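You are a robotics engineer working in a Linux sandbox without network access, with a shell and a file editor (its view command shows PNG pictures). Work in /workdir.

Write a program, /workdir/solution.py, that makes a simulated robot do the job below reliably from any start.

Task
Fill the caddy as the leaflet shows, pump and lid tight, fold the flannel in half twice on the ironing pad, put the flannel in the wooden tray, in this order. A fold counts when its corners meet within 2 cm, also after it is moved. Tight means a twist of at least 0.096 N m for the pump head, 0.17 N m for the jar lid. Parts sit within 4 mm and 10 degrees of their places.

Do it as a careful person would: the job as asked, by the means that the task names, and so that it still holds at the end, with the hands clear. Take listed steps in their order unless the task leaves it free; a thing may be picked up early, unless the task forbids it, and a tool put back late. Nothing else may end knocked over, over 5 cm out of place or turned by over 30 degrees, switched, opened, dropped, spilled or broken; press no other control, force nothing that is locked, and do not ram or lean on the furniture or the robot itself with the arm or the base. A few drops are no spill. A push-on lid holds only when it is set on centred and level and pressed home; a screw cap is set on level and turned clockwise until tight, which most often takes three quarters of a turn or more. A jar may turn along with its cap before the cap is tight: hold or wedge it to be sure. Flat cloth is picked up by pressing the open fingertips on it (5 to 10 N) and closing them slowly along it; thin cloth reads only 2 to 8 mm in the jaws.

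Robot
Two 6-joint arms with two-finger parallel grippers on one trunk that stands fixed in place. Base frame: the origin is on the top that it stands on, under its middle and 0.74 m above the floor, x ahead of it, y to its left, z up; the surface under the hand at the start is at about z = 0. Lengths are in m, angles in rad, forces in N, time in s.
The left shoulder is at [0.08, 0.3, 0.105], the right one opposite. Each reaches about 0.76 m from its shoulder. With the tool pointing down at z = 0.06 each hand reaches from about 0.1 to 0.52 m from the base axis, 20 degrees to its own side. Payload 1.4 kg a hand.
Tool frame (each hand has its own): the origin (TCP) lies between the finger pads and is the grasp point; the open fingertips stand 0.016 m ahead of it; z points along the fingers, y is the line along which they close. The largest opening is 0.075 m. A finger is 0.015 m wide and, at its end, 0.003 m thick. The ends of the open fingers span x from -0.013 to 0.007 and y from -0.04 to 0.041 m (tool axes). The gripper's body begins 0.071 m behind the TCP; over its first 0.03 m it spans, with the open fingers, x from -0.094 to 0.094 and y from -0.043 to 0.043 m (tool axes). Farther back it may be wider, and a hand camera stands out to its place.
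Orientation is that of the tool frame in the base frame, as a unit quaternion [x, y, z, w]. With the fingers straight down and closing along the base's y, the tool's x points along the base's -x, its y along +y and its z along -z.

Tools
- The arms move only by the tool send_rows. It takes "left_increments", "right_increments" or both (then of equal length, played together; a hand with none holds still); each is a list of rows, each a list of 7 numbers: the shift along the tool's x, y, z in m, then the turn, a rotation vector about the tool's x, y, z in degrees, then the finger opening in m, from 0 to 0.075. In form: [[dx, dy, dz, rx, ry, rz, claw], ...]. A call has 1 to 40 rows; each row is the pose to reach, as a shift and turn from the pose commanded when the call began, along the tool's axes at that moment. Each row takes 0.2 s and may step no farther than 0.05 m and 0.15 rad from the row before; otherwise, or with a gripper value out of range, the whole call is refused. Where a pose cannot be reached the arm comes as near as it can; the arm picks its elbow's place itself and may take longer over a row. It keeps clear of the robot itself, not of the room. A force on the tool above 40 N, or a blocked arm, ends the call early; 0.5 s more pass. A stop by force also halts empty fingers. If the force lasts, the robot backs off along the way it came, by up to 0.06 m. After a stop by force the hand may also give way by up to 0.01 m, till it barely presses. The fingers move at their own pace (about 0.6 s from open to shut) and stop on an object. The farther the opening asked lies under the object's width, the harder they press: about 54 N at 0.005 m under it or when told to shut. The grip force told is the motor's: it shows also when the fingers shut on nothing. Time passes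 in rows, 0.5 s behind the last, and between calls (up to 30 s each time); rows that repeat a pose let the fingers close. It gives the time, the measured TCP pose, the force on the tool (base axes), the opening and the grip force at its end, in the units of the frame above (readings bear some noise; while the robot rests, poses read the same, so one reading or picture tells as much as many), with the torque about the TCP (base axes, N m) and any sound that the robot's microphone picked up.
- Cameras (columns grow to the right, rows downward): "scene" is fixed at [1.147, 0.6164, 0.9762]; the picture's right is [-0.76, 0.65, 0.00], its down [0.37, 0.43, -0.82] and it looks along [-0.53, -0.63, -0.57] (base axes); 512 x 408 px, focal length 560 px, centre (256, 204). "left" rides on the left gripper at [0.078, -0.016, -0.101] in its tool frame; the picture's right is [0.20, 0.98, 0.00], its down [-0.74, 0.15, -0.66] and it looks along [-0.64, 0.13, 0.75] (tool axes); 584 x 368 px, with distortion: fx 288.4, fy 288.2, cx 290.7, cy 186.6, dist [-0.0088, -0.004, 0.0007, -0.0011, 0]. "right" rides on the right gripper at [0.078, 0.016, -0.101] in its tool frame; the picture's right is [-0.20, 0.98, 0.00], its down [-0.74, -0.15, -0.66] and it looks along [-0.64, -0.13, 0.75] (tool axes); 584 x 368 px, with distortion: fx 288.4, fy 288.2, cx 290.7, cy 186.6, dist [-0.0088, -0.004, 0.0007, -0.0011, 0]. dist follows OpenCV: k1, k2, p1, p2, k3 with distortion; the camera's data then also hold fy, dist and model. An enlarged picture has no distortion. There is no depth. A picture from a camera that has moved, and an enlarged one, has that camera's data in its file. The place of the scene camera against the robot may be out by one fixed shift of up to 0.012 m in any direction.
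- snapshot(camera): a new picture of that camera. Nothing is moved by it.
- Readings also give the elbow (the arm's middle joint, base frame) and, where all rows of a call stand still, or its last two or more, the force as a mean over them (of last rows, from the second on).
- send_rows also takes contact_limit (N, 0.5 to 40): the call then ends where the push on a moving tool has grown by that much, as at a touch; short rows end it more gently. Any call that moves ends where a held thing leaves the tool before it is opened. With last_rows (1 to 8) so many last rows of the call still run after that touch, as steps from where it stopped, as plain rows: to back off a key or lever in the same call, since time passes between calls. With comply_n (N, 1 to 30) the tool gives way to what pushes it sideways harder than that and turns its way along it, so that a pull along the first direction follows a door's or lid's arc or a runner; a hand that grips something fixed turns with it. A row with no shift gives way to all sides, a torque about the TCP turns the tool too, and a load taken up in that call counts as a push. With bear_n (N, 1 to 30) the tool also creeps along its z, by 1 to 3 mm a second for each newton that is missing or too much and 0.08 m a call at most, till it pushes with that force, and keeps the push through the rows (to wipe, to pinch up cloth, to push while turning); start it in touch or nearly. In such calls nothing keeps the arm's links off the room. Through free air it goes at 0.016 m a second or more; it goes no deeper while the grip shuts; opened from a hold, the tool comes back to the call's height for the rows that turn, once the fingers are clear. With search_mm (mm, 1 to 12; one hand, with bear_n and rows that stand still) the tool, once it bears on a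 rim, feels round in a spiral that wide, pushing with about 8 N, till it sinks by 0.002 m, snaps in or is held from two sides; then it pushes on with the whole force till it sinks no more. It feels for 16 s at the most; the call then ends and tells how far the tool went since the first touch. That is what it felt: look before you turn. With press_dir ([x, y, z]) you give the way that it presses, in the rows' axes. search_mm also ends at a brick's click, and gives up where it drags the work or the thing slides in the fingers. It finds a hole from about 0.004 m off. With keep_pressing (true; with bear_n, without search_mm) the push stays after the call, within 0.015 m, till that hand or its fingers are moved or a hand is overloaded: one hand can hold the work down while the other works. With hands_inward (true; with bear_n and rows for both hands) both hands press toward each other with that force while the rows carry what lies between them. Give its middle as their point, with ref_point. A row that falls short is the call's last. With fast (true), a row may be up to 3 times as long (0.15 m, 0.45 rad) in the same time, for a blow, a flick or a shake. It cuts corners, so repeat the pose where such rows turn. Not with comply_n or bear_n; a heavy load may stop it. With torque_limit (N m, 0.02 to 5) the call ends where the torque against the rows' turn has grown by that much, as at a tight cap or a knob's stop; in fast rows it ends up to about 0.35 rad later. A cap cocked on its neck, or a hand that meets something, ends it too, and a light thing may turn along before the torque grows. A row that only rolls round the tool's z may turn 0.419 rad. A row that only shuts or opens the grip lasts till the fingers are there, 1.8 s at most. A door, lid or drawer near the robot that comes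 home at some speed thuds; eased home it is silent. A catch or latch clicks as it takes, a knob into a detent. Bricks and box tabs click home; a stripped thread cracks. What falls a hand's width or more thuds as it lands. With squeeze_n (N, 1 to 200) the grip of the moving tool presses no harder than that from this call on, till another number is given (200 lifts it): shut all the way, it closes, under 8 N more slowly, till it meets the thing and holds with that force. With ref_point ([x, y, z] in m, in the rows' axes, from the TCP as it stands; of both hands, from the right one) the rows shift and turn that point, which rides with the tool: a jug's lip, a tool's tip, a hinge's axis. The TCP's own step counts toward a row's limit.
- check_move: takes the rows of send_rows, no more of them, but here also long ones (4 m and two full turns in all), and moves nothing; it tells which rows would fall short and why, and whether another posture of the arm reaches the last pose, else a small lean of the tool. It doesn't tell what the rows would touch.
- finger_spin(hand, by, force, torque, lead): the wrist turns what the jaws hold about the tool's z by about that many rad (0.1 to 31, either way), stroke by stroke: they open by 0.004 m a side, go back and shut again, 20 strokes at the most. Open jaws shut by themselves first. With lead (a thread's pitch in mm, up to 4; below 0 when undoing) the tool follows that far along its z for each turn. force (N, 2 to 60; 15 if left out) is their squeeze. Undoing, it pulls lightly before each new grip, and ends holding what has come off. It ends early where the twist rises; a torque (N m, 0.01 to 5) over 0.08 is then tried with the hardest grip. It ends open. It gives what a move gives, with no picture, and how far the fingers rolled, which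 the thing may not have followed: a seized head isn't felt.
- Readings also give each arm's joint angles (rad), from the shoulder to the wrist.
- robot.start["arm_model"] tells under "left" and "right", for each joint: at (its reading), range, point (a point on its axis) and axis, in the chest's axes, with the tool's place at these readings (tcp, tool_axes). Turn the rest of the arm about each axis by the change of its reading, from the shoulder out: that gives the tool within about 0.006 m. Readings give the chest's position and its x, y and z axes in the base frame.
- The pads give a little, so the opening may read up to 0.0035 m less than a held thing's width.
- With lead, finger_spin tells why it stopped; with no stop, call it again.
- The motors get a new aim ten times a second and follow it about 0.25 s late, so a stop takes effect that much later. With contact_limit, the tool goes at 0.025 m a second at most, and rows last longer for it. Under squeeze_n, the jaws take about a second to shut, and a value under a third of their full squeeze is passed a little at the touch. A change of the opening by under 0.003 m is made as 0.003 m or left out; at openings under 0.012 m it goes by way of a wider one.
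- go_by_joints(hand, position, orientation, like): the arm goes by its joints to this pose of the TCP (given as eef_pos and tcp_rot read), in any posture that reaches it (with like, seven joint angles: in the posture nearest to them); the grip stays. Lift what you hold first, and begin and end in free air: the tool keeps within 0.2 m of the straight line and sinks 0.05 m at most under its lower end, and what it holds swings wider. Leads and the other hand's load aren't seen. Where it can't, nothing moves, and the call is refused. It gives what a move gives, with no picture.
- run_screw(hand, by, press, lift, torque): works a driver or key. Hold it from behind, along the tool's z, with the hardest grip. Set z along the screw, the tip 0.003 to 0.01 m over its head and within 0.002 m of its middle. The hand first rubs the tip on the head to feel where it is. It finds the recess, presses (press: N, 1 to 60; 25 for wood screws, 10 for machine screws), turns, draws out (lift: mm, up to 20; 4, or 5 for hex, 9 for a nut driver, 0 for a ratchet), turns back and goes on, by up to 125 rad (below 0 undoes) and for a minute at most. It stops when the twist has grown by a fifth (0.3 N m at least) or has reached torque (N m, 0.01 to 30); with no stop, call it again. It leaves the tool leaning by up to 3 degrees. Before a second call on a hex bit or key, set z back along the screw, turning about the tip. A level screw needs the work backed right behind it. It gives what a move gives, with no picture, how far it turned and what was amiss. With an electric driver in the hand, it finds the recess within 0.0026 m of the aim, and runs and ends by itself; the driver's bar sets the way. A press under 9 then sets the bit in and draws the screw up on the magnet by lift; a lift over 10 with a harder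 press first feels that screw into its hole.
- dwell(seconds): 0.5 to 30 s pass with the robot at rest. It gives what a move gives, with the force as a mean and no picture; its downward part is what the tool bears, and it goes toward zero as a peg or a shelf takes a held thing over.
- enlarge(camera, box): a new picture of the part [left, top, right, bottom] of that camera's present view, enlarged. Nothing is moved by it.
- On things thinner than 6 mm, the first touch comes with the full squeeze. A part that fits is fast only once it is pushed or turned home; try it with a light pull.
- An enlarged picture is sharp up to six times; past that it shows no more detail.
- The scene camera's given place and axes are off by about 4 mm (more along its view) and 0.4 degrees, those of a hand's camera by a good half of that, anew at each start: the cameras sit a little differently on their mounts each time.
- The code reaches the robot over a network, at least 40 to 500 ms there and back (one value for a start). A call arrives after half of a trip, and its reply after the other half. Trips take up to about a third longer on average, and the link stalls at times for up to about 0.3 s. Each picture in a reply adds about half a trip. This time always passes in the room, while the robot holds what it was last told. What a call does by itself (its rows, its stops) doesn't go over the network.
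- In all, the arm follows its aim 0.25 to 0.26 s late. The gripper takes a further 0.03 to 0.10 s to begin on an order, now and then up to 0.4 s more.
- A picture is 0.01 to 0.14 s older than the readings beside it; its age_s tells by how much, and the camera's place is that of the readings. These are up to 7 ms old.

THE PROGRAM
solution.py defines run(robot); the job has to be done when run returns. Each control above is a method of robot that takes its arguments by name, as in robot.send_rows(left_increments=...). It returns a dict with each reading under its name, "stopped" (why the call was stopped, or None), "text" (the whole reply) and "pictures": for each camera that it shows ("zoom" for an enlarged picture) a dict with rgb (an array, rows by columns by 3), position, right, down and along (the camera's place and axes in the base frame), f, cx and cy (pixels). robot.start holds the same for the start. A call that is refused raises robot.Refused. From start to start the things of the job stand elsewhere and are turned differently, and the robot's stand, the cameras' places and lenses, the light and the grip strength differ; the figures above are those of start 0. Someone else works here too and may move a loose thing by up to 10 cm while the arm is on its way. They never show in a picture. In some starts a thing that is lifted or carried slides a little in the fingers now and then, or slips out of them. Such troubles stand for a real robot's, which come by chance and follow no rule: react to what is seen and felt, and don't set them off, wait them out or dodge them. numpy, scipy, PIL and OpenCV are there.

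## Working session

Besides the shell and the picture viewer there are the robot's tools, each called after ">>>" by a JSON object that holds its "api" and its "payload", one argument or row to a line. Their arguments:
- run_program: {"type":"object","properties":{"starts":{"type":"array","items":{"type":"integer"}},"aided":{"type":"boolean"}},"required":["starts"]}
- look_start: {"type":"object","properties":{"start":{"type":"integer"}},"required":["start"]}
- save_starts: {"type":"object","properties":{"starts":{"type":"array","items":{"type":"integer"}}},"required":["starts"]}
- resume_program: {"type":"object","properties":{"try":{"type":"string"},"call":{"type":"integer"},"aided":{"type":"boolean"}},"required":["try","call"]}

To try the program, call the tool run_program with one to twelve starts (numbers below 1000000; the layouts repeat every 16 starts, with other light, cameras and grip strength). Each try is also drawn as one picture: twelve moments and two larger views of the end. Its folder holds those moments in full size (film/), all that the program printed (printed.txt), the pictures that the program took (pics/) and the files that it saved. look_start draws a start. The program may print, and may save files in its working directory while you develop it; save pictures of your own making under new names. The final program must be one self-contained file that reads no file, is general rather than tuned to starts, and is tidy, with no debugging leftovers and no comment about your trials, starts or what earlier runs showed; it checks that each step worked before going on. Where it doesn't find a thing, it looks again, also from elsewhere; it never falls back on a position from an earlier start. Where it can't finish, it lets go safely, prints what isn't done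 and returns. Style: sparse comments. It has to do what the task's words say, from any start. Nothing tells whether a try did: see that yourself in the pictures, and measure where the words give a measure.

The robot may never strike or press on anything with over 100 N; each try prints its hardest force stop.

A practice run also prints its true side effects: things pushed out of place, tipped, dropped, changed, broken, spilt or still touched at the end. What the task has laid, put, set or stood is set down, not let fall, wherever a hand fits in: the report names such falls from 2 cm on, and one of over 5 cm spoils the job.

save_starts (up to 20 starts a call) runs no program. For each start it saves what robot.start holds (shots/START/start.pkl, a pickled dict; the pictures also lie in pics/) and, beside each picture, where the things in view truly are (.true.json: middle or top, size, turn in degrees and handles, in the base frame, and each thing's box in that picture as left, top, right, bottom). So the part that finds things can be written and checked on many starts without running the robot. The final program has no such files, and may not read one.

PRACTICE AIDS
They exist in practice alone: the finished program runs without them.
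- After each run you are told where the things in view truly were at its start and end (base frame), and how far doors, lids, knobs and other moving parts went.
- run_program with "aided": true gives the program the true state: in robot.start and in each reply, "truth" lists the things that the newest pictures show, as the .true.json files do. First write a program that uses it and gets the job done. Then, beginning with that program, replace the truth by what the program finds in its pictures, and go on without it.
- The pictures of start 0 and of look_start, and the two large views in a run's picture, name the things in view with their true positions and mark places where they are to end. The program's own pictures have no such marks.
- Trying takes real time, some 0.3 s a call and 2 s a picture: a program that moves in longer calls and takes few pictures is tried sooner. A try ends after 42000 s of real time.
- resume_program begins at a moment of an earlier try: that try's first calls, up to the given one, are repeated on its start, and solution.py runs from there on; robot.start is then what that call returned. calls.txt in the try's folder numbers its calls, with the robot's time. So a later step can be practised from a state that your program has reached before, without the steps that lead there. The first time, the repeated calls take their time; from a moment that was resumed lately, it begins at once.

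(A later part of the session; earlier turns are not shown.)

```bash
cd /workdir; wc -l src/*.py; cat dev/mk.sh; cat src/p5_arm.py
```

```text
  112 src/p1_geo.py
  253 src/p2_shapes.py
  123 src/p3_view.py
  242 src/p4_map.py
  353 src/p5_arm.py
  184 src/p6_eyes.py
  358 src/p7_job.py
  257 src/p8_cloth.py
   10 src/p9_run.py
 1892 total
#!/bin/bash
cd /workdir; cat src/p*.py "$@" > solution.py; python -c "import ast;ast.parse(open('solution.py').read())"
# ---------------------------------------------------------------- the arms

FINGER_SKIN = np.vstack([skin(piece, step) for piece, step in zip(FINGER, (4, 8, 16))])
FINGER_SLACK = np.interp(FINGER_SKIN[:, 2], (-0.06, 0), (3 * MM, 0))
LINK_SKINS = [(joint, skin(piece, 28)) for joint, piece in LINKS[2:]]
TIP = np.array([-1, 0, 11]) * MM
END = np.array([-1, 0, 16]) * MM
OPEN = 0.075
MARGIN = 10 * MM


class Arm:
    """Kinematics with the learnt errors of the readings, and moves given as true tool poses."""

    AXES = (Z, Y, Y, Y, X, Z)
    STIFFNESS = np.array([80, 80, 80, 10, 10, 10])

    def __init__(self, robot, name, world):
        self.robot, self.name, self.world, self.lens = robot, name, world, name + ' lens'
        self.claw, self.gripping, self.held, self.q = OPEN, False, None, None
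        self.measure(robot.start['arm_model'][name], np.array(robot.start['chest position']))
        side = 1 if name == 'right' else -1
        self.body = [np.array(piece) * MM for piece in hand_pieces(side)]
        self.body_skin = np.vstack([skin(piece, 14) for piece in hand_pieces(side)])
        world.arms[name] = self
        world.set(name + ' base', turn(Y, -1.2 * DEG), spread((8, 6, 5), (0.4, 0.3, 0.4)))
        world.set(name + ' offsets', np.zeros(6), np.diag((np.array([0.8, 0.8, 1.8, 2.5, 2.5, 2.8]) * DEG) ** 2))
        world.set(name + ' sag', np.array([0, 0.07, 0, 0.5, 0.08, 0]) * DEG,
                  np.diag((np.array([0.01, 0.03, 0.1, 0.2, 0.15, 0.01]) * DEG) ** 2))
        world.set(name + ' play', np.eye(4), spread(0.6, 0.12))
        self.take(robot.start)
        self.command = self.reading
        self.mount = inv(self.reading) @ lens_pose(robot.start['pictures'][name])
        world.set(self.lens, self.mount, spread((2, 2, 3), 0.2), name)

    def measure(self, model, chest):
        used = [0, 1, 3, 4, 5, 6]
        point, axis = np.array(model['point'])[used] + chest, np.array(model['axis'])[used]
        tool = frame(Rotation.from_matrix(np.array(model['tool_axes']).T), np.array(model['tcp']) + chest)
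        self.foot = np.r_[point[0, :2], point[1, 2]]
        self.lengths = (norm(point[1] - self.foot), norm(point[2] - point[1]), norm(point[3] - point[2]),
                        norm(np.cross(point[4] - point[3], axis[4])))
        self.wrist = carry(inv(tool), point[4:5] + axis[4] * ((point[3] - point[4]) @ axis[4]))[0] * [1, 0, 1]
        q = self.solve(tool)
        sign = np.sign([F[:3, :3] @ a @ b for F, a, b in zip(self.frames(q), self.AXES, axis)])
        reach = np.array(model['range'])[used] - np.array(model['at'])[used, None]
        self.limits = np.sort(q[:, None] + sign[:, None] * reach)
        self.limits[2, 0] = 0.12

    def frames(self, q):
        out, upper, fore, link = self.lengths
        steps = self.foot, out * X, upper * Z, fore * Z, link * Z, 0 * Z
        T, frames = np.eye(4), []
        for step, axis, angle in zip(steps, self.AXES, np.moveaxis(q, -1, 0)):
            T = T @ shift(step) @ turn(axis, angle)
            frames.append(T)
        return frames + [T @ shift(-self.wrist)]

    def solve(self, T):
        out, upper, fore, link = self.lengths
        W = place_of(T @ shift(self.wrist)) - self.foot
        bearing = np.arctan2(W[..., 1], W[..., 0])
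        R = turn(Z, -bearing) @ T
        lean = np.arctan2(R[..., 0, 2], R[..., 2, 2]) % (2 * np.pi)
        r = np.hypot(W[..., 0], W[..., 1]) - out - link * np.sin(lean)
        h = W[..., 2] - link * np.cos(lean)
        elbow = np.arccos(np.clip((r * r + h * h - upper ** 2 - fore ** 2) / (2 * upper * fore), -1, 1))
        shoulder = np.arctan2(r, h) - np.arctan2(fore * np.sin(elbow), upper + fore * np.cos(elbow))
        return np.stack([bearing, shoulder, elbow, lean - shoulder - elbow, -np.arcsin(np.clip(R[..., 1, 2], -1, 1)),
                         np.arctan2(R[..., 1, 0], R[..., 1, 1])], -1)

    @staticmethod
    def load(q):
        """Rough torque of the arm's weight at each joint."""
        a, b, c = np.moveaxis(np.cumsum(q[..., 1:4], -1), -1, 0)
        wrist = np.sin(c) * (1.1 + 0.55 * np.cos(q[..., 4]))
        elbow = wrist + 5.1 * np.sin(b)
        return np.stack([0 * a, elbow + 8.3 * np.sin(a), elbow, wrist, -0.55 * np.cos(c) * np.sin(q[..., 4]), 0 * a], -1)

    def bend(self, q):
        return self.world.value[self.name + ' offsets'] + self.world.value[self.name + ' sag'] * self.load(q)

    def true_frames(self, q):
        return [self.world.value[self.name + ' base'] @ F for F in self.frames(q + self.bend(q))]

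    def locate(self):
        value, slot = self.world.value, self.world.slot
        frames = self.true_frames(self.q)
        T = frames[-1] @ value[self.name + ' play']
        screws = np.array([adjoint(F)[:, 3:] @ axis for F, axis in zip(frames, self.AXES)]).T
        J = np.zeros((6, len(self.world.cov)))
        for part, block in (('base', adjoint(value[self.name + ' base'])), ('offsets', screws),
                            ('sag', screws * self.load(self.q)), ('play', adjoint(T))):
            J[:, slot[self.name + ' ' + part]] = block
        return T, J

    @property
    def pose(self):
        return self.locate()[0]

    @property
    def tip(self):
        return tips(self.pose)

    @property
    def halted(self):
        return self.reply['stopped'] or 'out of reach' in self.reply['text'] and 'out of reach'

    def tool(self, q):
        return self.true_frames(q)[-1] @ self.world.value[self.name + ' play']

    def joints(self, T):
        """The joint readings that put the tool truly at T, and how far they keep from their limits."""
        value = self.world.value
        true = self.solve(inv(value[self.name + ' base']) @ T @ inv(value[self.name + ' play']))
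        q = true - self.bend(true - self.bend(true))
        room = np.minimum(q - self.limits[:, 0], self.limits[:, 1] - q).min(-1)
        return q, np.minimum(room, true[..., 2] - self.limits[2, 0])

    @staticmethod
    def fingers(T, width):
        return [T @ np.diag([1, side, 1, 1]) @ shift(width / 2 * Y) for side in (1, -1)]

    def pieces(self, own=False):
        T = self.pose
        pieces = [carry(F, np.array(piece) * MM) for F in self.fingers(T, self.width) for piece in FINGER]
        if own:
            return pieces + [carry(T, self.body[0])]
        frames = self.true_frames(self.q)
        return pieces + [carry(T, piece) for piece in self.body] + [carry(frames[j], piece * MM) for j, piece in LINKS]

    def take(self, reply):
        self.reply = reply
        self.width = reply[self.name + '_gripper_width']
        self.read(frame(Rotation.from_quat(reply[self.name + '_tcp_rot']), reply[self.name + '_eef_pos']))

    def read(self, reading):
        self.reading, q = reading, self.solve(reading)
        if self.q is not None:
            moved = np.minimum(abs(q - self.q).max() / 0.3, 1)
            self.world.loosen(self.name + ' play', moved * spread(0.5, 0.1))
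        self.q = q

    def clearance(self, T, width, allow=None, load=None):
        """For each tool pose, the gap between the arm and all things; below zero where it can't reach."""
        poses = T.reshape(-1, 4, 4)
        q, room = self.joints(poses)
        gap, able = np.minimum(room, 0) - FAR, np.flatnonzero(room > 0.02)
        hand = [carry(F, FINGER_SKIN) for F in self.fingers(np.eye(4), width)] + [self.body_skin]
        slack = [FINGER_SLACK, FINGER_SLACK, np.full(len(self.body_skin), 4 * MM)]
        if load is not None:
            hand, slack = hand + [load], slack + [np.zeros(len(load))]
        slack = np.concatenate(slack + [np.full(len(points), 8 * MM) for _, points in LINK_SKINS])
        for first in range(0, len(able), 300):
            some = able[first:first + 300]
            frames = self.true_frames(q[some])
            P = [carry(poses[some], np.vstack(hand))] + [carry(frames[j], points) for j, points in LINK_SKINS]
            gap[some] = (self.world.distance(np.concatenate(P, 1), allow or {}, self) - slack).min(1)
        return gap.reshape(T.shape[:-2])

    def sweep(self, a, b, shares):
        return self.tool(a + np.outer(shares, b - a))

    def within_reach(self, path):
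        """The path with the hand swung out about its fingertips as far as the joints need it."""
        def swung(angles):
            axes = unit(np.cross(tips(path) - self.foot, Z)) * angles[..., None]
            return posed(small(np.concatenate([0 * axes, axes], -1)) @ path, tips(path))

        angles = np.arange(0, 52, 2)[:, None] * DEG + np.zeros(len(path))
        need = angles[(np.minimum(self.joints(swung(angles))[1], 0.2) - 0.02 * angles).argmax(0), 0]
        gone = np.r_[0, np.cumsum(norm(np.diff(tips(path), axis=0), axis=1))]
        return swung((need - 4 * abs(gone[:, None] - gone)).max(1))

    def route(self, goal):
        """A clear way to the goal: the shortest through a random road map, checked edge by edge."""
        load = carry(self.world.value[self.held], SHAPES[self.held].skin) if self.held else None
        width = self.width if self.gripping else max(self.width, self.claw)
        ends = np.array([self.pose, goal])
        marks = np.array([[0, 0, 0.016], [0.09, 0, -0.11], [-0.09, 0, -0.08]])
        least = np.clip(self.clearance(ends, width, load=load), -FAR, MARGIN) - MM

        def lacks(T):
            away = norm(carry(T, marks)[:, None] - carry(ends, marks), axis=-1).max(-1)
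            need = np.minimum((least + 0.15 * away).min(1), MARGIN)
            free = self.clearance(T, width, load=load)
            return (np.where(free > -FAR, free, np.where(away.min(1) < 0.02, FAR, -1)) < need)

        def steps(a, b):
            T = carry(self.sweep(a, b, np.linspace(0, 1, 9)), marks)
            return int(norm(np.diff(T, axis=0), axis=-1).max(1).sum() / (12 * MM)) + 2

        nodes, verdicts = np.array([self.q, self.joints(goal)[0]]), {}
        for count in (0, 60, 200, 500):
            share = RANDOM.uniform(-0.3, 1.3, (count, 1)).clip(0, 1)
            q = RANDOM.uniform(0.2, 1, (count, 1)) * RANDOM.normal(0, (0.2, 0.15, 0.2, 0.25, 0.15, 0.5), (count, 6))
            q[:, 1] -= RANDOM.uniform(0.1, 0.5, count)
            if not count:
                share, q = np.repeat([[0], [0.5], [1]], 4, 0), np.outer(np.tile([0.1, 0.2, 0.3, 0.42], 3), -np.eye(6)[1])
            q = np.clip(q + nodes[0] + share * (nodes[1] - nodes[0]), self.limits[:, 0] + 0.1, self.limits[:, 1] - 0.1)
            T = self.true_frames(q)[-1]
            level = tilt_of(T @ self.world.value[self.held]) < 30 * DEG if self.held else True
            nodes = np.vstack([nodes, q[level & ~lacks(T)]])
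            cost = norm((nodes[:, None] - nodes) * [2, 2, 1.5, 1, 1, 0.7], axis=-1)
            cost = (cost + 0.15 * cost ** 2 + 0.25) * (1 - np.eye(len(nodes)))
            for (a, b), clear in verdicts.items():
                cost[a, b] = cost[b, a] = cost[a, b] * clear
            for _ in range(60):
                length, before = dijkstra(cost, indices=1, return_predecessors=True)
                if np.isinf(length[0]):
                    break
                way = [0]
                while way[-1] != 1:
                    way.append(before[way[-1]])
                for a, b in zip(way, way[1:]):
                    if (a, b) not in verdicts:
                        shares = np.linspace(0, 1, steps(nodes[a], nodes[b]) + 1)[1:-1]
                        verdicts[a, b] = not lacks(self.sweep(nodes[a], nodes[b], shares)).any()
                    if not verdicts[a, b]:
                        cost[a, b] = cost[b, a] = 0
                        break
                else:
                    return np.vstack([paced(self.sweep(nodes[a], nodes[b], np.linspace(0, 1, 300)))
                                      for a, b in zip(way, way[1:])])
        raise Trouble('the %s hand finds no clear way' % self.name)

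    def rows(self, path, trust=0.3, beyond=0):
        """Rows count from the last command; trust is how much of the present lag behind it is made up for."""
        self.command = self.command @ small(trust * between(self.command, self.reading))
        steps = between(self.command, self.frames(self.joints(np.array(path))[0] + beyond)[-1])
        return np.c_[steps[:, :3], steps[:, 3:] / DEG, np.full(len(steps), self.claw)].tolist()

    def moved(self, rows, reply, loaded=False):
        self.take(reply)
        self.command = self.command @ small(np.array(rows[-1][:6]) * ([1] * 3 + [DEG] * 3))
        lag = between(self.command, self.reading)
        if self.halted or not loaded and (norm(lag[:3]) > 7 * MM or norm(lag[3:]) > 2 * DEG):
            self.command = self.reading
        if self.held and (self.width < 0.02 or 'left the tool' in (reply['stopped'] or '')):
            raise Slip('the %s slipped out of the hand' % self.held)

    def send(self, rows, loaded=False, **options):
        self.moved(rows, self.robot.send_rows(**{self.name + '_increments': rows}, **options), loaded)
        if 'bear_n' in options:
            self.command = self.reading
        return not self.halted

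    def follow(self, path, trust=0.3, **options):
        """Sends the poses as rows; tells whether all of them ran."""
        return all(self.send(self.rows(path[i:i + 40], trust * (i == 0)), **options) for i in range(0, len(path), 40))

    def go(self, goal):
        if not self.follow(self.route(goal)):
            raise Trouble('the %s hand was stopped on its way: %s' % (self.name, self.halted))

    def glide(self, goal, step=0.03, **options):
        return self.follow(paced(straight(self.pose, goal), step), **options)

    def settle(self, goal, point=TIP, within=0.5 * MM, tries=6):
        """Creeps up on a pose against the joints' friction, till a point of the tool is there."""
        for _ in range(tries):
            if self.miss(goal, point) < within and norm(between(self.pose, goal)[3:]) < DEG:
                return
            self.glide(goal, trust=0.8)

    def creep(self, goal, way=Z):
        """Comes down on a pose in ever shorter moves, so as not to pass it."""
        for trust in (0.5, 0.9, 0.9, 0.9):
            left = (self.tip - tips(goal)) @ way
            if left > 0.8 * MM:
                self.glide(shift(max(0.45 * left - 2 * MM, 0) * way) @ goal, 3 * MM, trust=trust)

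    def steal_up(self, goal, within=0.6 * MM, point=TIP, tries=4):
        """Comes down on a pose with every joint always moving the same way, so that their friction can be allowed for."""
        shares = np.array([1, 1, 0.8, 0.6, 0.4, 0.2, 0.07, 0])
        q = self.joints(raised(goal, 7 * MM * shares))[0] + np.outer(shares, (0.01, 0, 0, 0, 0.02, 0.02))
        for trust in (0.5, 1, 0.7, 0.6)[:tries]:
            self.follow(self.tool(q), trust)
            if self.miss(goal, point) < within:
                return

    def miss(self, goal, point=TIP):
        return norm((carry(goal, point[None]) - carry(self.pose, point[None])) * [1, 1, 0.5])

    def levers(self, q, point):
        """How a point of the tool shifts and turns with each joint."""
        frames = np.stack(self.true_frames(q)[:6], -3)
        axes = (frames[..., :3, :3] @ np.array(self.AXES)[..., None])[..., 0]
        return np.concatenate([np.cross(axes, point - place_of(frames)), axes], -1)

    def bear(self, path, point, forces):
        """Follows the path and presses straight down on a point, by aiming each soft joint beyond its place."""
        beyond = -self.levers(self.joints(path)[0], point)[..., 2] * forces[:, None] / self.STIFFNESS
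        beyond /= np.maximum(abs(beyond).max(1, keepdims=True) / 0.34, 1)
        return all(self.send(self.rows(path[i:i + 40], 0, beyond[i:i + 40]), True) for i in range(0, len(path), 40))

    def jaws(self, claw, squeeze=None):
        self.claw, self.gripping = float(min(claw, OPEN)), squeeze is not None
        self.send([[0] * 6 + [self.claw]] * 2, **({'squeeze_n': squeeze} if squeeze else {}))


def straight(A, B):
    return A @ small(np.outer(np.linspace(0, 1, 200), between(A, B)))


def paced(poses, step=0.035, angle=0.115):
    """Rows out of a dense run of poses, easing in and out."""
    moves = between(poses[:-1], poses[1:])
    gone = np.r_[0, np.cumsum(np.maximum(norm(moves[:, :3], axis=1) / step, norm(moves[:, 3:], axis=1) / angle))]
    n = int(gone[-1]) + 1 + (gone[-1] > 0.3) + (gone[-1] > 1)
    pace = np.minimum(np.minimum(np.arange(1, n + 1), np.arange(n, 0, -1)) / 2, 1)
    index = np.searchsorted(gone, gone[-1] * np.cumsum(pace)[:-1] / pace.sum())
    return poses[np.r_[index, -1]]


def tips(T):
    return carry(T, END[None])[..., 0, :]


def posed(T, tip):
    return shift(tip - tips(T)) @ T


def leaned(T, toward, degrees):
    return posed(turn(np.cross(toward, Z), degrees * DEG) @ T, tips(T))


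def through(poses):
    """A dense path on which the fingertips go straight from pose to pose."""
    shares = np.linspace(0, 1, 31)[1:, None]
    return np.vstack([posed(A @ small(shares * between(A, B)), tips(A) + shares * (tips(B) - tips(A)))
                      for A, B in zip(poses, poses[1:])])


def move(ways, step=12 * MM, trust=0.3):
    """Moves the hands together, each through as many poses of its own; tells whether they got there."""
    joints = {arm: np.vstack([arm.q, arm.joints(arm.within_reach(through([arm.pose, *way])))[0]]) for arm, way in ways.items()}
    twists = np.array([between(arm.tool(q[:-1]), arm.tool(q[1:])) for arm, q in joints.items()])
    gone = np.r_[0, np.cumsum(np.maximum(norm(twists[..., :3], axis=-1) / step, norm(twists[..., 3:], axis=-1) / 0.085).max(0))]
    marks = np.linspace(0, gone[-1], int(gone[-1]) + 2)[1:]
    for first in range(0, len(marks), 40):
        if not play({arm: arm.tool(np.transpose([np.interp(marks[first:first + 40], gone, angle) for angle in q.T]))
                     for arm, q in joints.items()}, trust * (first == 0)):
            return False
    return True


def play(paths, trust=0):
    rows = {arm: arm.rows(path, trust) for arm, path in paths.items()}
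    reply = next(iter(rows)).robot.send_rows(**{arm.name + '_increments': rows[arm] for arm in rows})
    for arm in rows:
        arm.moved(rows[arm], reply)
    return not arm.halted
```

```bash
cd /workdir; cat src/p7_job.py
```

```text
# ---------------------------------------------------------------- the caddy

PITCHES = np.arange(0, 61, 7.5) * DEG
APPROACH = 45 * MM
GOOD_GAP = 8 * MM
Grip = namedtuple('Grip', 'merit tool way pitch side width')
# A cap sinks on its thread over that angle; the push keeps its vessel from turning along before the twist is reached.
Cap = namedtuple('Cap', 'angle sink push twist')
CAPS = {'pump': Cap(720 * DEG, 7 * MM, 22, 0.096), 'lid': Cap(540 * DEG, 5.5 * MM, 36, 0.17)}


def grip_on(height, yaw, pitch):
    """The tool, in a part's frame, with the fingertips at a height over its foot."""
    return shift(np.multiply.outer(height + 5 * np.cos(pitch) + 6 * np.sin(pitch), MM * Z)) @ aimed(yaw, pitch) @ shift(-TIP)


def lift_of(name):
    return (57 if name == 'pump' else 15) * MM


class Caddy:
    """Takes the parts to their places with one hand."""

    def __init__(self, world, eyes, arm):
        self.world, self.eyes, self.arm = world, eyes, arm

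    def look(self, focus=None):
        close = self.eyes.bench() if focus is None else self.eyes.around(focus, 0.06)
        return self.eyes.look([self.eyes.hand(self.arm), close])

    def vantages(self):
        middle = place_of(self.world['caddy']) * [1, 1, 0]
        for x, y, z, yaw in ((0.08, 0.33, 0.18, -55), (0.06, 0.1, 0.19, -30), (0.15, 0.18, 0.19, -70), (0.05, 0, 0.18, -15)):
            poses = shift(middle + (x, y, z)) @ aimed(yaw * DEG, PITCHES)
            able = self.arm.clearance(poses, OPEN) > MARGIN
            if able.any():
                yield poses[able.argmax()]

    def survey(self):
        world, eyes, arm = self.world, self.eyes, self.arm
        eyes.find_caddy()
        views = [eyes.bench(), View(arm.reply['pictures'][arm.name], arm.lens)]
        world.fit(views, world.align(views[1]))
        eyes.find_furniture(eyes.whole)
        eyes.find_parts(views[:1])
        world.fit(views + [eyes.whole])
        self.find_missing()

    def find_missing(self):
        world, eyes, arm = self.world, self.eyes, self.arm
        for pose in self.vantages():
            arm.go(pose)
            views = [eyes.bench(), eyes.hand(arm)]
            eyes.look(views)
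            eyes.forget_doubtful(views)
            whole = eyes.scene()
            eyes.find_furniture(whole)
            eyes.find_parts(views)
            eyes.find_parts(views[:1])
            eyes.look(views + [whole])
            if all(name in world.things for name in SHAPES):
                return
        raise Trouble('not found: ' + ', '.join(name for name in SHAPES if name not in world.things))

    def best_grip(self, name, poses, pitch, side, spare, lift):
        """Over a part's poses and the turns that make no difference, the grip that has most room."""
        part, period = PARTS[name], SHAPES[name].period % (2 * np.pi)
        yaws = np.arange(0, 2 * np.pi - 0.01, period or 7.5 * DEG) + (1 - side) * np.pi / 2
        tools = (poses.reshape(-1, 1, 4, 4) @ grip_on(part.grip, yaws, pitch)).reshape(-1, 4, 4)
        if name == 'pump' and self.world.parent[name] == 'block':
            tools = tools[nozzle_is_free(inv(poses) @ tools)]
        return self.best_of(name, tools, pitch, side, min(part.widths[side] * MM + 2 * spare, OPEN), lift)

    def best_of(self, name, tools, pitch, side, width, lift):
        allow = {name: 1, PARTS[name].base: 4 * MM}
        room = self.arm.joints(raised(tools[:, None], np.array([0, lift])))[1].min(1)
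        able = np.flatnonzero(room > 0.05)
        if not len(able):
            return Grip(-1, None, None, pitch, side, width)
        near = self.arm.clearance(raised(tools[able], 4 * MM), width, allow)
        order = np.argsort(-np.minimum(near, GOOD_GAP) - 0.1 * near - 6 * MM * np.minimum(room[able], 0.4))[:6]
        near, tools, room = near[order], tools[able[order]], room[able[order]]
        ways = unit(Z - np.array([0, 0.7, 9])[:, None] * tools[:, None, :3, 2])
        steps = shift(ways[:, :, None] * APPROACH * np.array([[0.4], [0.7], [1]])) @ tools[:, None, None]
        gaps = np.minimum(self.arm.clearance(steps, width, allow).min(-1), near[:, None])
        room = np.minimum(room, 0.4)[:, None] + 4 * np.minimum(self.arm.joints(steps)[1].min(-1) - 0.08, 0)
        merit = np.minimum(gaps, GOOD_GAP) + 0.1 * gaps + (6 * room - 3 * pitch - [0, 0.2, 0.4]) * MM
        i, j = np.unravel_index(merit.argmax(), merit.shape)
        return Grip(merit[i, j], tools[i], ways[i, j], pitch, side, width)

    def taking(self, name, poses, pitch, side):
        return self.best_grip(name, poses, pitch, side, 6 * MM, lift_of(name))

    def leaving(self, name, poses, pitch, side):
        return self.best_grip(name, poses, pitch, side, 3.5 * MM, (PARTS[name].depth + 22) * MM)

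    def seat(self, name):
        T = self.world[PARTS[name].base] @ seat_of(name)
        return upright(T)

    def plan(self, name):
        """The grip to take a part with, and the spot to set it down on first if no grip gets it home."""
        kinds = [(pitch, side) for side in range(len(PARTS[name].widths)) for pitch in PITCHES]
        takes = [self.taking(name, upright(self.world[name]), *kind) for kind in kinds]
        leaves = [self.leaving(name, self.seat(name), *kind) for kind in kinds]
        take, leave = max(zip(takes, leaves), key=lambda pair: sum(np.sort([grip.merit for grip in pair]) * (1, 0.2)))
        direct = min(take.merit, leave.merit)
        if direct < 4 * MM:
            for skew in (0, 10 * DEG, 18 * DEG):
                if skew and SHAPES[name].period == np.pi:
                    turned = upright(self.world[name]) @ turn(Z, np.array([-skew, skew]))
                    takes += [self.best_grip(name, turned, *kind, 9 * MM, 15 * MM) for kind in kinds]
                first = max(takes, key=lambda grip: grip.merit)
                if first.merit > 6 * MM:
                    break
            merit, spot = self.spot(name, first, [grip for grip in leaves if grip.merit > max(direct + MM, 0)])
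            if min(merit, first.merit) > max(direct + MM, 0):
                return first, spot
        if direct < 0:
            raise Trouble('there is no room to handle the ' + name)
        return take, None

    def spot(self, name, first, seconds):
        """A free spot among the parts where one grip can be changed for another."""
        spots = shift(RANDOM.uniform((0.08, -0.17, 0), (0.26, 0.17, 0), (2500, 3))) @ upright(self.world['caddy'])
        spots = spots @ turn(Z, RANDOM.uniform(0, np.pi, len(spots)))
        footprint = SHAPES[name].skin[::4] * [1, 1, 0] + 15 * MM * Z
        spots = spots[self.world.distance(carry(spots, footprint), {name: 1}).min(1) > 9 * MM]
        best = -1, None
        for second in seconds:
            yaws = np.pi * np.arange(2) + (1 - second.side) * np.pi / 2
            tools = raised(spots[:, None] @ grip_on(PARTS[name].grip, yaws, second.pitch), APPROACH)
            for T in spots[self.arm.joints(tools)[1].max(1) > 0.05][:30]:
                merit = second.merit + 3 * MM
                for grip in (second, first):
                    merit = min(merit, self.taking(name, T, grip.pitch, grip.side).merit) if merit > best[0] else merit
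                best = (merit, T) if merit > best[0] else best
        return best

    def grasp(self, name, grip):
        """Closes the fingers on the part, unless it turns out to stand elsewhere."""
        world, arm, part = self.world, self.arm, PARTS[name]
        tool = inv(upright(world[name])) @ grip.tool
        arm.claw = grip.width
        arm.go(shift(APPROACH * grip.way) @ grip.tool)
        if self.look():
            return False
        arm.glide(shift(14 * MM * grip.way) @ upright(world[name]) @ tool, 8 * MM)
        if self.look(world[name]):
            self.withdraw(name)
            return False
        arm.creep(upright(world[name]) @ tool, grip.way)
        arm.jaws(0, part.squeeze)
        if not part.widths[grip.side] * MM - 5 * MM < arm.width < grip.width - 7 * MM:
            arm.jaws(grip.width)
            self.withdraw(name)
            self.look()
            return False
        held = inv(arm.pose) @ world[name]
        skew = wrap(np.arctan2(held[1, 1], held[1, 0]), np.pi / 2) * (SHAPES[name].period == np.pi)
        held = held @ turn(Z, 0.7 * skew)
        held[1, 3] -= carry(held, part.grip * MM * Z[None])[0, 1]
        world.set(name, held, spread(1, (1, 1, 1 + abs(skew) / DEG / 2)), arm.name)
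        arm.held = name
        return True

    def holding(self, T):
        """The tool poses that put the held part at T."""
        return T @ inv(self.world.value[self.arm.held])

    def bring(self, part, target):
        """Carries the held part to its target and lowers it until it rests there."""
        arm = self.arm
        for _ in range(3):
            arm.go(self.holding(raised(target(), (part.depth + 16) * MM)))
            if not self.look():
                break
        if part.depth > part.rim:
            arm.glide(self.holding(raised(target(), (part.depth + 5) * MM)), 5 * MM)
            self.look(target())
            arm.glide(self.holding(raised(target(), (part.depth + 2) * MM)), trust=0.8)
        for attempt in range(5):
            if self.lower(part, target, RANDOM.normal(size=3) * [1, 1, 0] * min(0.5 * attempt, 1.2)):
                return
            arm.glide(self.holding(raised(target(), (part.rim + 12) * MM)), 6 * MM, trust=0)
        raise Trouble('the %s does not go into its place' % arm.held)

    def lower(self, part, target, aside):
        """Lowers the held part; where it stays on the rim, stirs it there until it drops in."""
        world, arm, name = self.world, self.arm, self.arm.held
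        foot = place_of(world.value[name])

        def tool(height, off=aside):
            return self.holding(target() @ shift((off + np.multiply.outer(height, Z)) * MM))

        def height():
            return (inv(target()) @ world[name])[2, 3] / MM

        arm.glide(tool(part.rim + 9), 8 * MM)
        for attempt in range(3):
            self.look(target())
            if attempt and arm.miss(tool(part.rim + 3), foot) < (1 if part.rim else 1.5) * MM:
                break
            arm.steal_up(tool(part.rim + 3), 0.7 * MM, foot, 3)
        inside, point = part.rim - min(0.55 * part.rim, 4), place_of(target()) + part.rim * MM * Z
        arm.follow(tool(np.linspace(part.rim + 3, max(part.rim - 6, -1.5), 4)[1:]), 0.9)
        for radius in (4, 6, 8, 10) if part.rim else ():
            if height() < inside:
                break
            circle = radius * turn(Z, np.arange(1, 9) * np.pi / 4)[:, :3, 0]
            arm.bear(tool(part.rim, np.vstack([circle, circle[-1] / 2])), point, np.full(9, 1.5))
        if part.rim and height() > inside:
            return False
        arm.bear(tool(np.array([max(height(), 0) / 2, 0, 0, 0, 0]), 0 * Z), point, np.array([0.5, 1.5, 3, 3, 1]) * (1 if part.rim else 0.3))
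        self.look(target())
        return height() < 2.5 and tilt_of(world[name]) < 5 * DEG

    def release(self, grip, T, base):
        """Lets go of the part, which now stands at T, and draws the hand back."""
        name, self.arm.held = self.arm.held, None
        self.arm.jaws(grip.width)
        self.world.put(name, T, spread((1, 1, 0.5), (0.5, 0.5, 2)) if base else spread((2, 2, 0.03), (0.02, 0.02, 3)), base)
        self.withdraw(name)

    def withdraw(self, name):
        T = self.arm.pose
        way = self.best_of(name, T[None], 0, 0, self.arm.width, 0).way
        move({self.arm: [shift(APPROACH * (-T[:3, 2] if way is None else way)) @ T]}, 10 * MM)

    def twist(self, angle, push):
        """Turns the held cap clockwise while bearing down on it; tells the twist that it took, or None if stopped."""
        world, arm = self.world, self.arm
        cap = world[arm.held]
        axis = shift(place_of(self.seat(arm.held)) * [1, 1, 0] + cap[2, 3] * Z) @ turn(Z, yaw_of(cap))
        ramp = np.linspace(0, 1, 4 + int(push / 4))[1:]
        path = paced(self.holding(axis @ turn(Z, np.linspace(0, -angle, 200))), angle=0.085)
        start = self.holding(cap @ small(np.outer(ramp, between(cap, axis))))
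        point = place_of(axis) + (PARTS[arm.held].grip + 8) * MM * Z
        if not arm.bear(np.vstack([start, path]), point, push * np.r_[ramp, np.ones(len(path))]):
            return None
        twist = arm.reply[arm.name + '_torque'][2]
        arm.bear(path[[-1] * len(ramp)], point, push * (1 - ramp))
        return twist

    def screw(self, name, angle, grip):
        """Turns the held cap stroke by stroke till it is tight; the pump's nozzle ends pointing to the front."""
        world, cap = self.world, CAPS[name]
        turned, best, push = 0, 0, cap.push
        for _ in range(24):
            if self.arm.held:
                left = max(1.1 * cap.angle + 60 * DEG - turned, 40 * DEG * (best < cap.twist + 0.04))
                if name == 'pump':
                    left += (yaw_of(inv(world['caddy']) @ world[name]) - left + 4 * DEG) % (2 * np.pi) - 4 * DEG
                angle = min(angle, max(left, 30 * DEG * (name != 'pump')))
                twist = self.twist(angle, push if turned + angle > 0.9 * cap.angle else 8)
                if twist is None:
                    push *= 0.9
                else:
                    turned += angle
                    best = max(best, twist * (turned > cap.angle))
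                T = raised(self.seat(name), -cap.sink * min(turned / cap.angle, 1))
                self.release(grip, shift(place_of(T)) @ turn(Z, yaw_of(world[name])), PARTS[name].base)
                if twist is not None and angle >= left and best > cap.twist + 0.04:
                    return
            angle, grip = self.sweep(name, PITCHES[1:7])
            with suppress(Trouble):
                if grip and self.grasp(name, grip):
                    continue
            self.look(world[name])
        raise Trouble('the %s does not get tight' % name)

    def sweep(self, name, pitches, gripped=False):
        """The grip on a seated cap from which the hand can turn it farthest, and how far."""
        T, yaws = shift(place_of(self.seat(name))), np.arange(-180, 180, 5) * DEG
        width, best = (70 if name == 'pump' else 62) * MM, (0, None)
        for pitch in pitches:
            tools = T @ grip_on(PARTS[name].grip, yaws, pitch)
            gap = self.arm.clearance(tools, width, {name: 1, PARTS[name].base: 4 * MM})
            clear = (gap > 5 * MM) & (self.arm.joints(raised(tools, 4 * MM))[1] > 0.06)
            free = nozzle_is_free(inv(self.world[name]) @ tools) if name == 'pump' and not gripped else clear
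            lift = (PARTS[name].depth + 22) * MM if gripped else 0
            for i in sorted(np.flatnonzero(clear & free), key=lambda i: -np.argmin(clear[i::-1])):
                angle = 5 * DEG * (np.argmin(clear[i::-1]) - 1)
                grip = self.best_of(name, tools[i:i + 1], pitch, 0, width, lift) if angle > best[0] else None
                if grip and grip.merit > 4 * MM:
                    best = angle, grip
        return best

    def facing(self, name, place, grip):
        """The target for the held part, turned about its axis to suit the grip."""
        spin = yaw_of(inv(place()) @ grip.tool @ self.world.value[name])
        spin -= wrap(spin, np.pi) * (SHAPES[name].period == np.pi)
        return lambda: place() @ turn(Z, spin)

    def set_down(self, name, take, spot):
        """Puts the held part on a free spot of the table, or the pump back into its block."""
        leave = self.leaving(name, spot, take.pitch, take.side)
        target = self.facing(name, lambda: spot, leave)
        self.bring(PARTS[name]._replace(depth=50 * (name == 'pump'), rim=0), target)
        self.release(leave, target(), 'block' if name == 'pump' else None)

    def put_in(self, name, take):
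        """Puts the held part in its place; tells whether it is seen to sit there."""
        part = PARTS[name]
        angle, leave = self.sweep(name, [take.pitch], True) if name in CAPS else (0, None)
        leave = leave or self.leaving(name, self.seat(name), take.pitch, take.side)
        target = self.facing(name, lambda: self.seat(name), leave)
        self.bring(part, target)
        if name in CAPS:
            self.screw(name, angle, leave)
        else:
            self.release(leave, target(), part.base)
        self.look(target())
        off = inv(target()) @ self.world[name]
        return name in CAPS or norm(place_of(off)) < 3.3 * MM and tilt_of(off) < 7 * DEG

    def find_lost(self, name):
        self.arm.held = None
        self.world.forget(name)
        move({self.arm: [raised(self.arm.pose, 0.05)]})
        self.arm.jaws(OPEN)
        self.find_missing()

    def install(self, name):
        """Takes a part to its place, by way of a free spot where the grip has to be changed."""
        world, arm, reason = self.world, self.arm, 'the %s does not stay in its place' % name
        for _ in range(8):
            try:
                take, spot = self.plan(name)
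                if not self.grasp(name, take):
                    continue
                if name == 'pump' or world[name][2, 3] < 3 * MM:
                    origin = shift(place_of(world[name]) * [1, 1, name == 'pump']) @ turn(Z, yaw_of(world[name]))
                arm.glide(raised(arm.pose, lift_of(name)), 15 * MM)
                if spot is not None:
                    self.set_down(name, take, spot)
                    self.look(spot)
                elif self.put_in(name, take):
                    return
            except Trouble as error:
                reason = str(error)
                if world.parent[name] == PARTS[name].base:
                    break
                if isinstance(error, Slip):
                    self.find_lost(name)
                elif arm.held:
                    self.set_down(name, take, origin)
                self.look()
        raise Trouble(reason)


def nozzle_is_free(tools):
    """Whether fingers that hold the pump's collar, at these poses in its frame, keep off its nozzle."""
    P = carry(inv(tools), np.linspace(12, 28, 5)[:, None] * MM * X + 35.5 * MM * Z) / MM
    P[..., 1] = abs(P[..., 1]) - 15.3
    return np.min([convex(piece)(P) for piece in FINGER], axis=(0, 2)) > 6
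```

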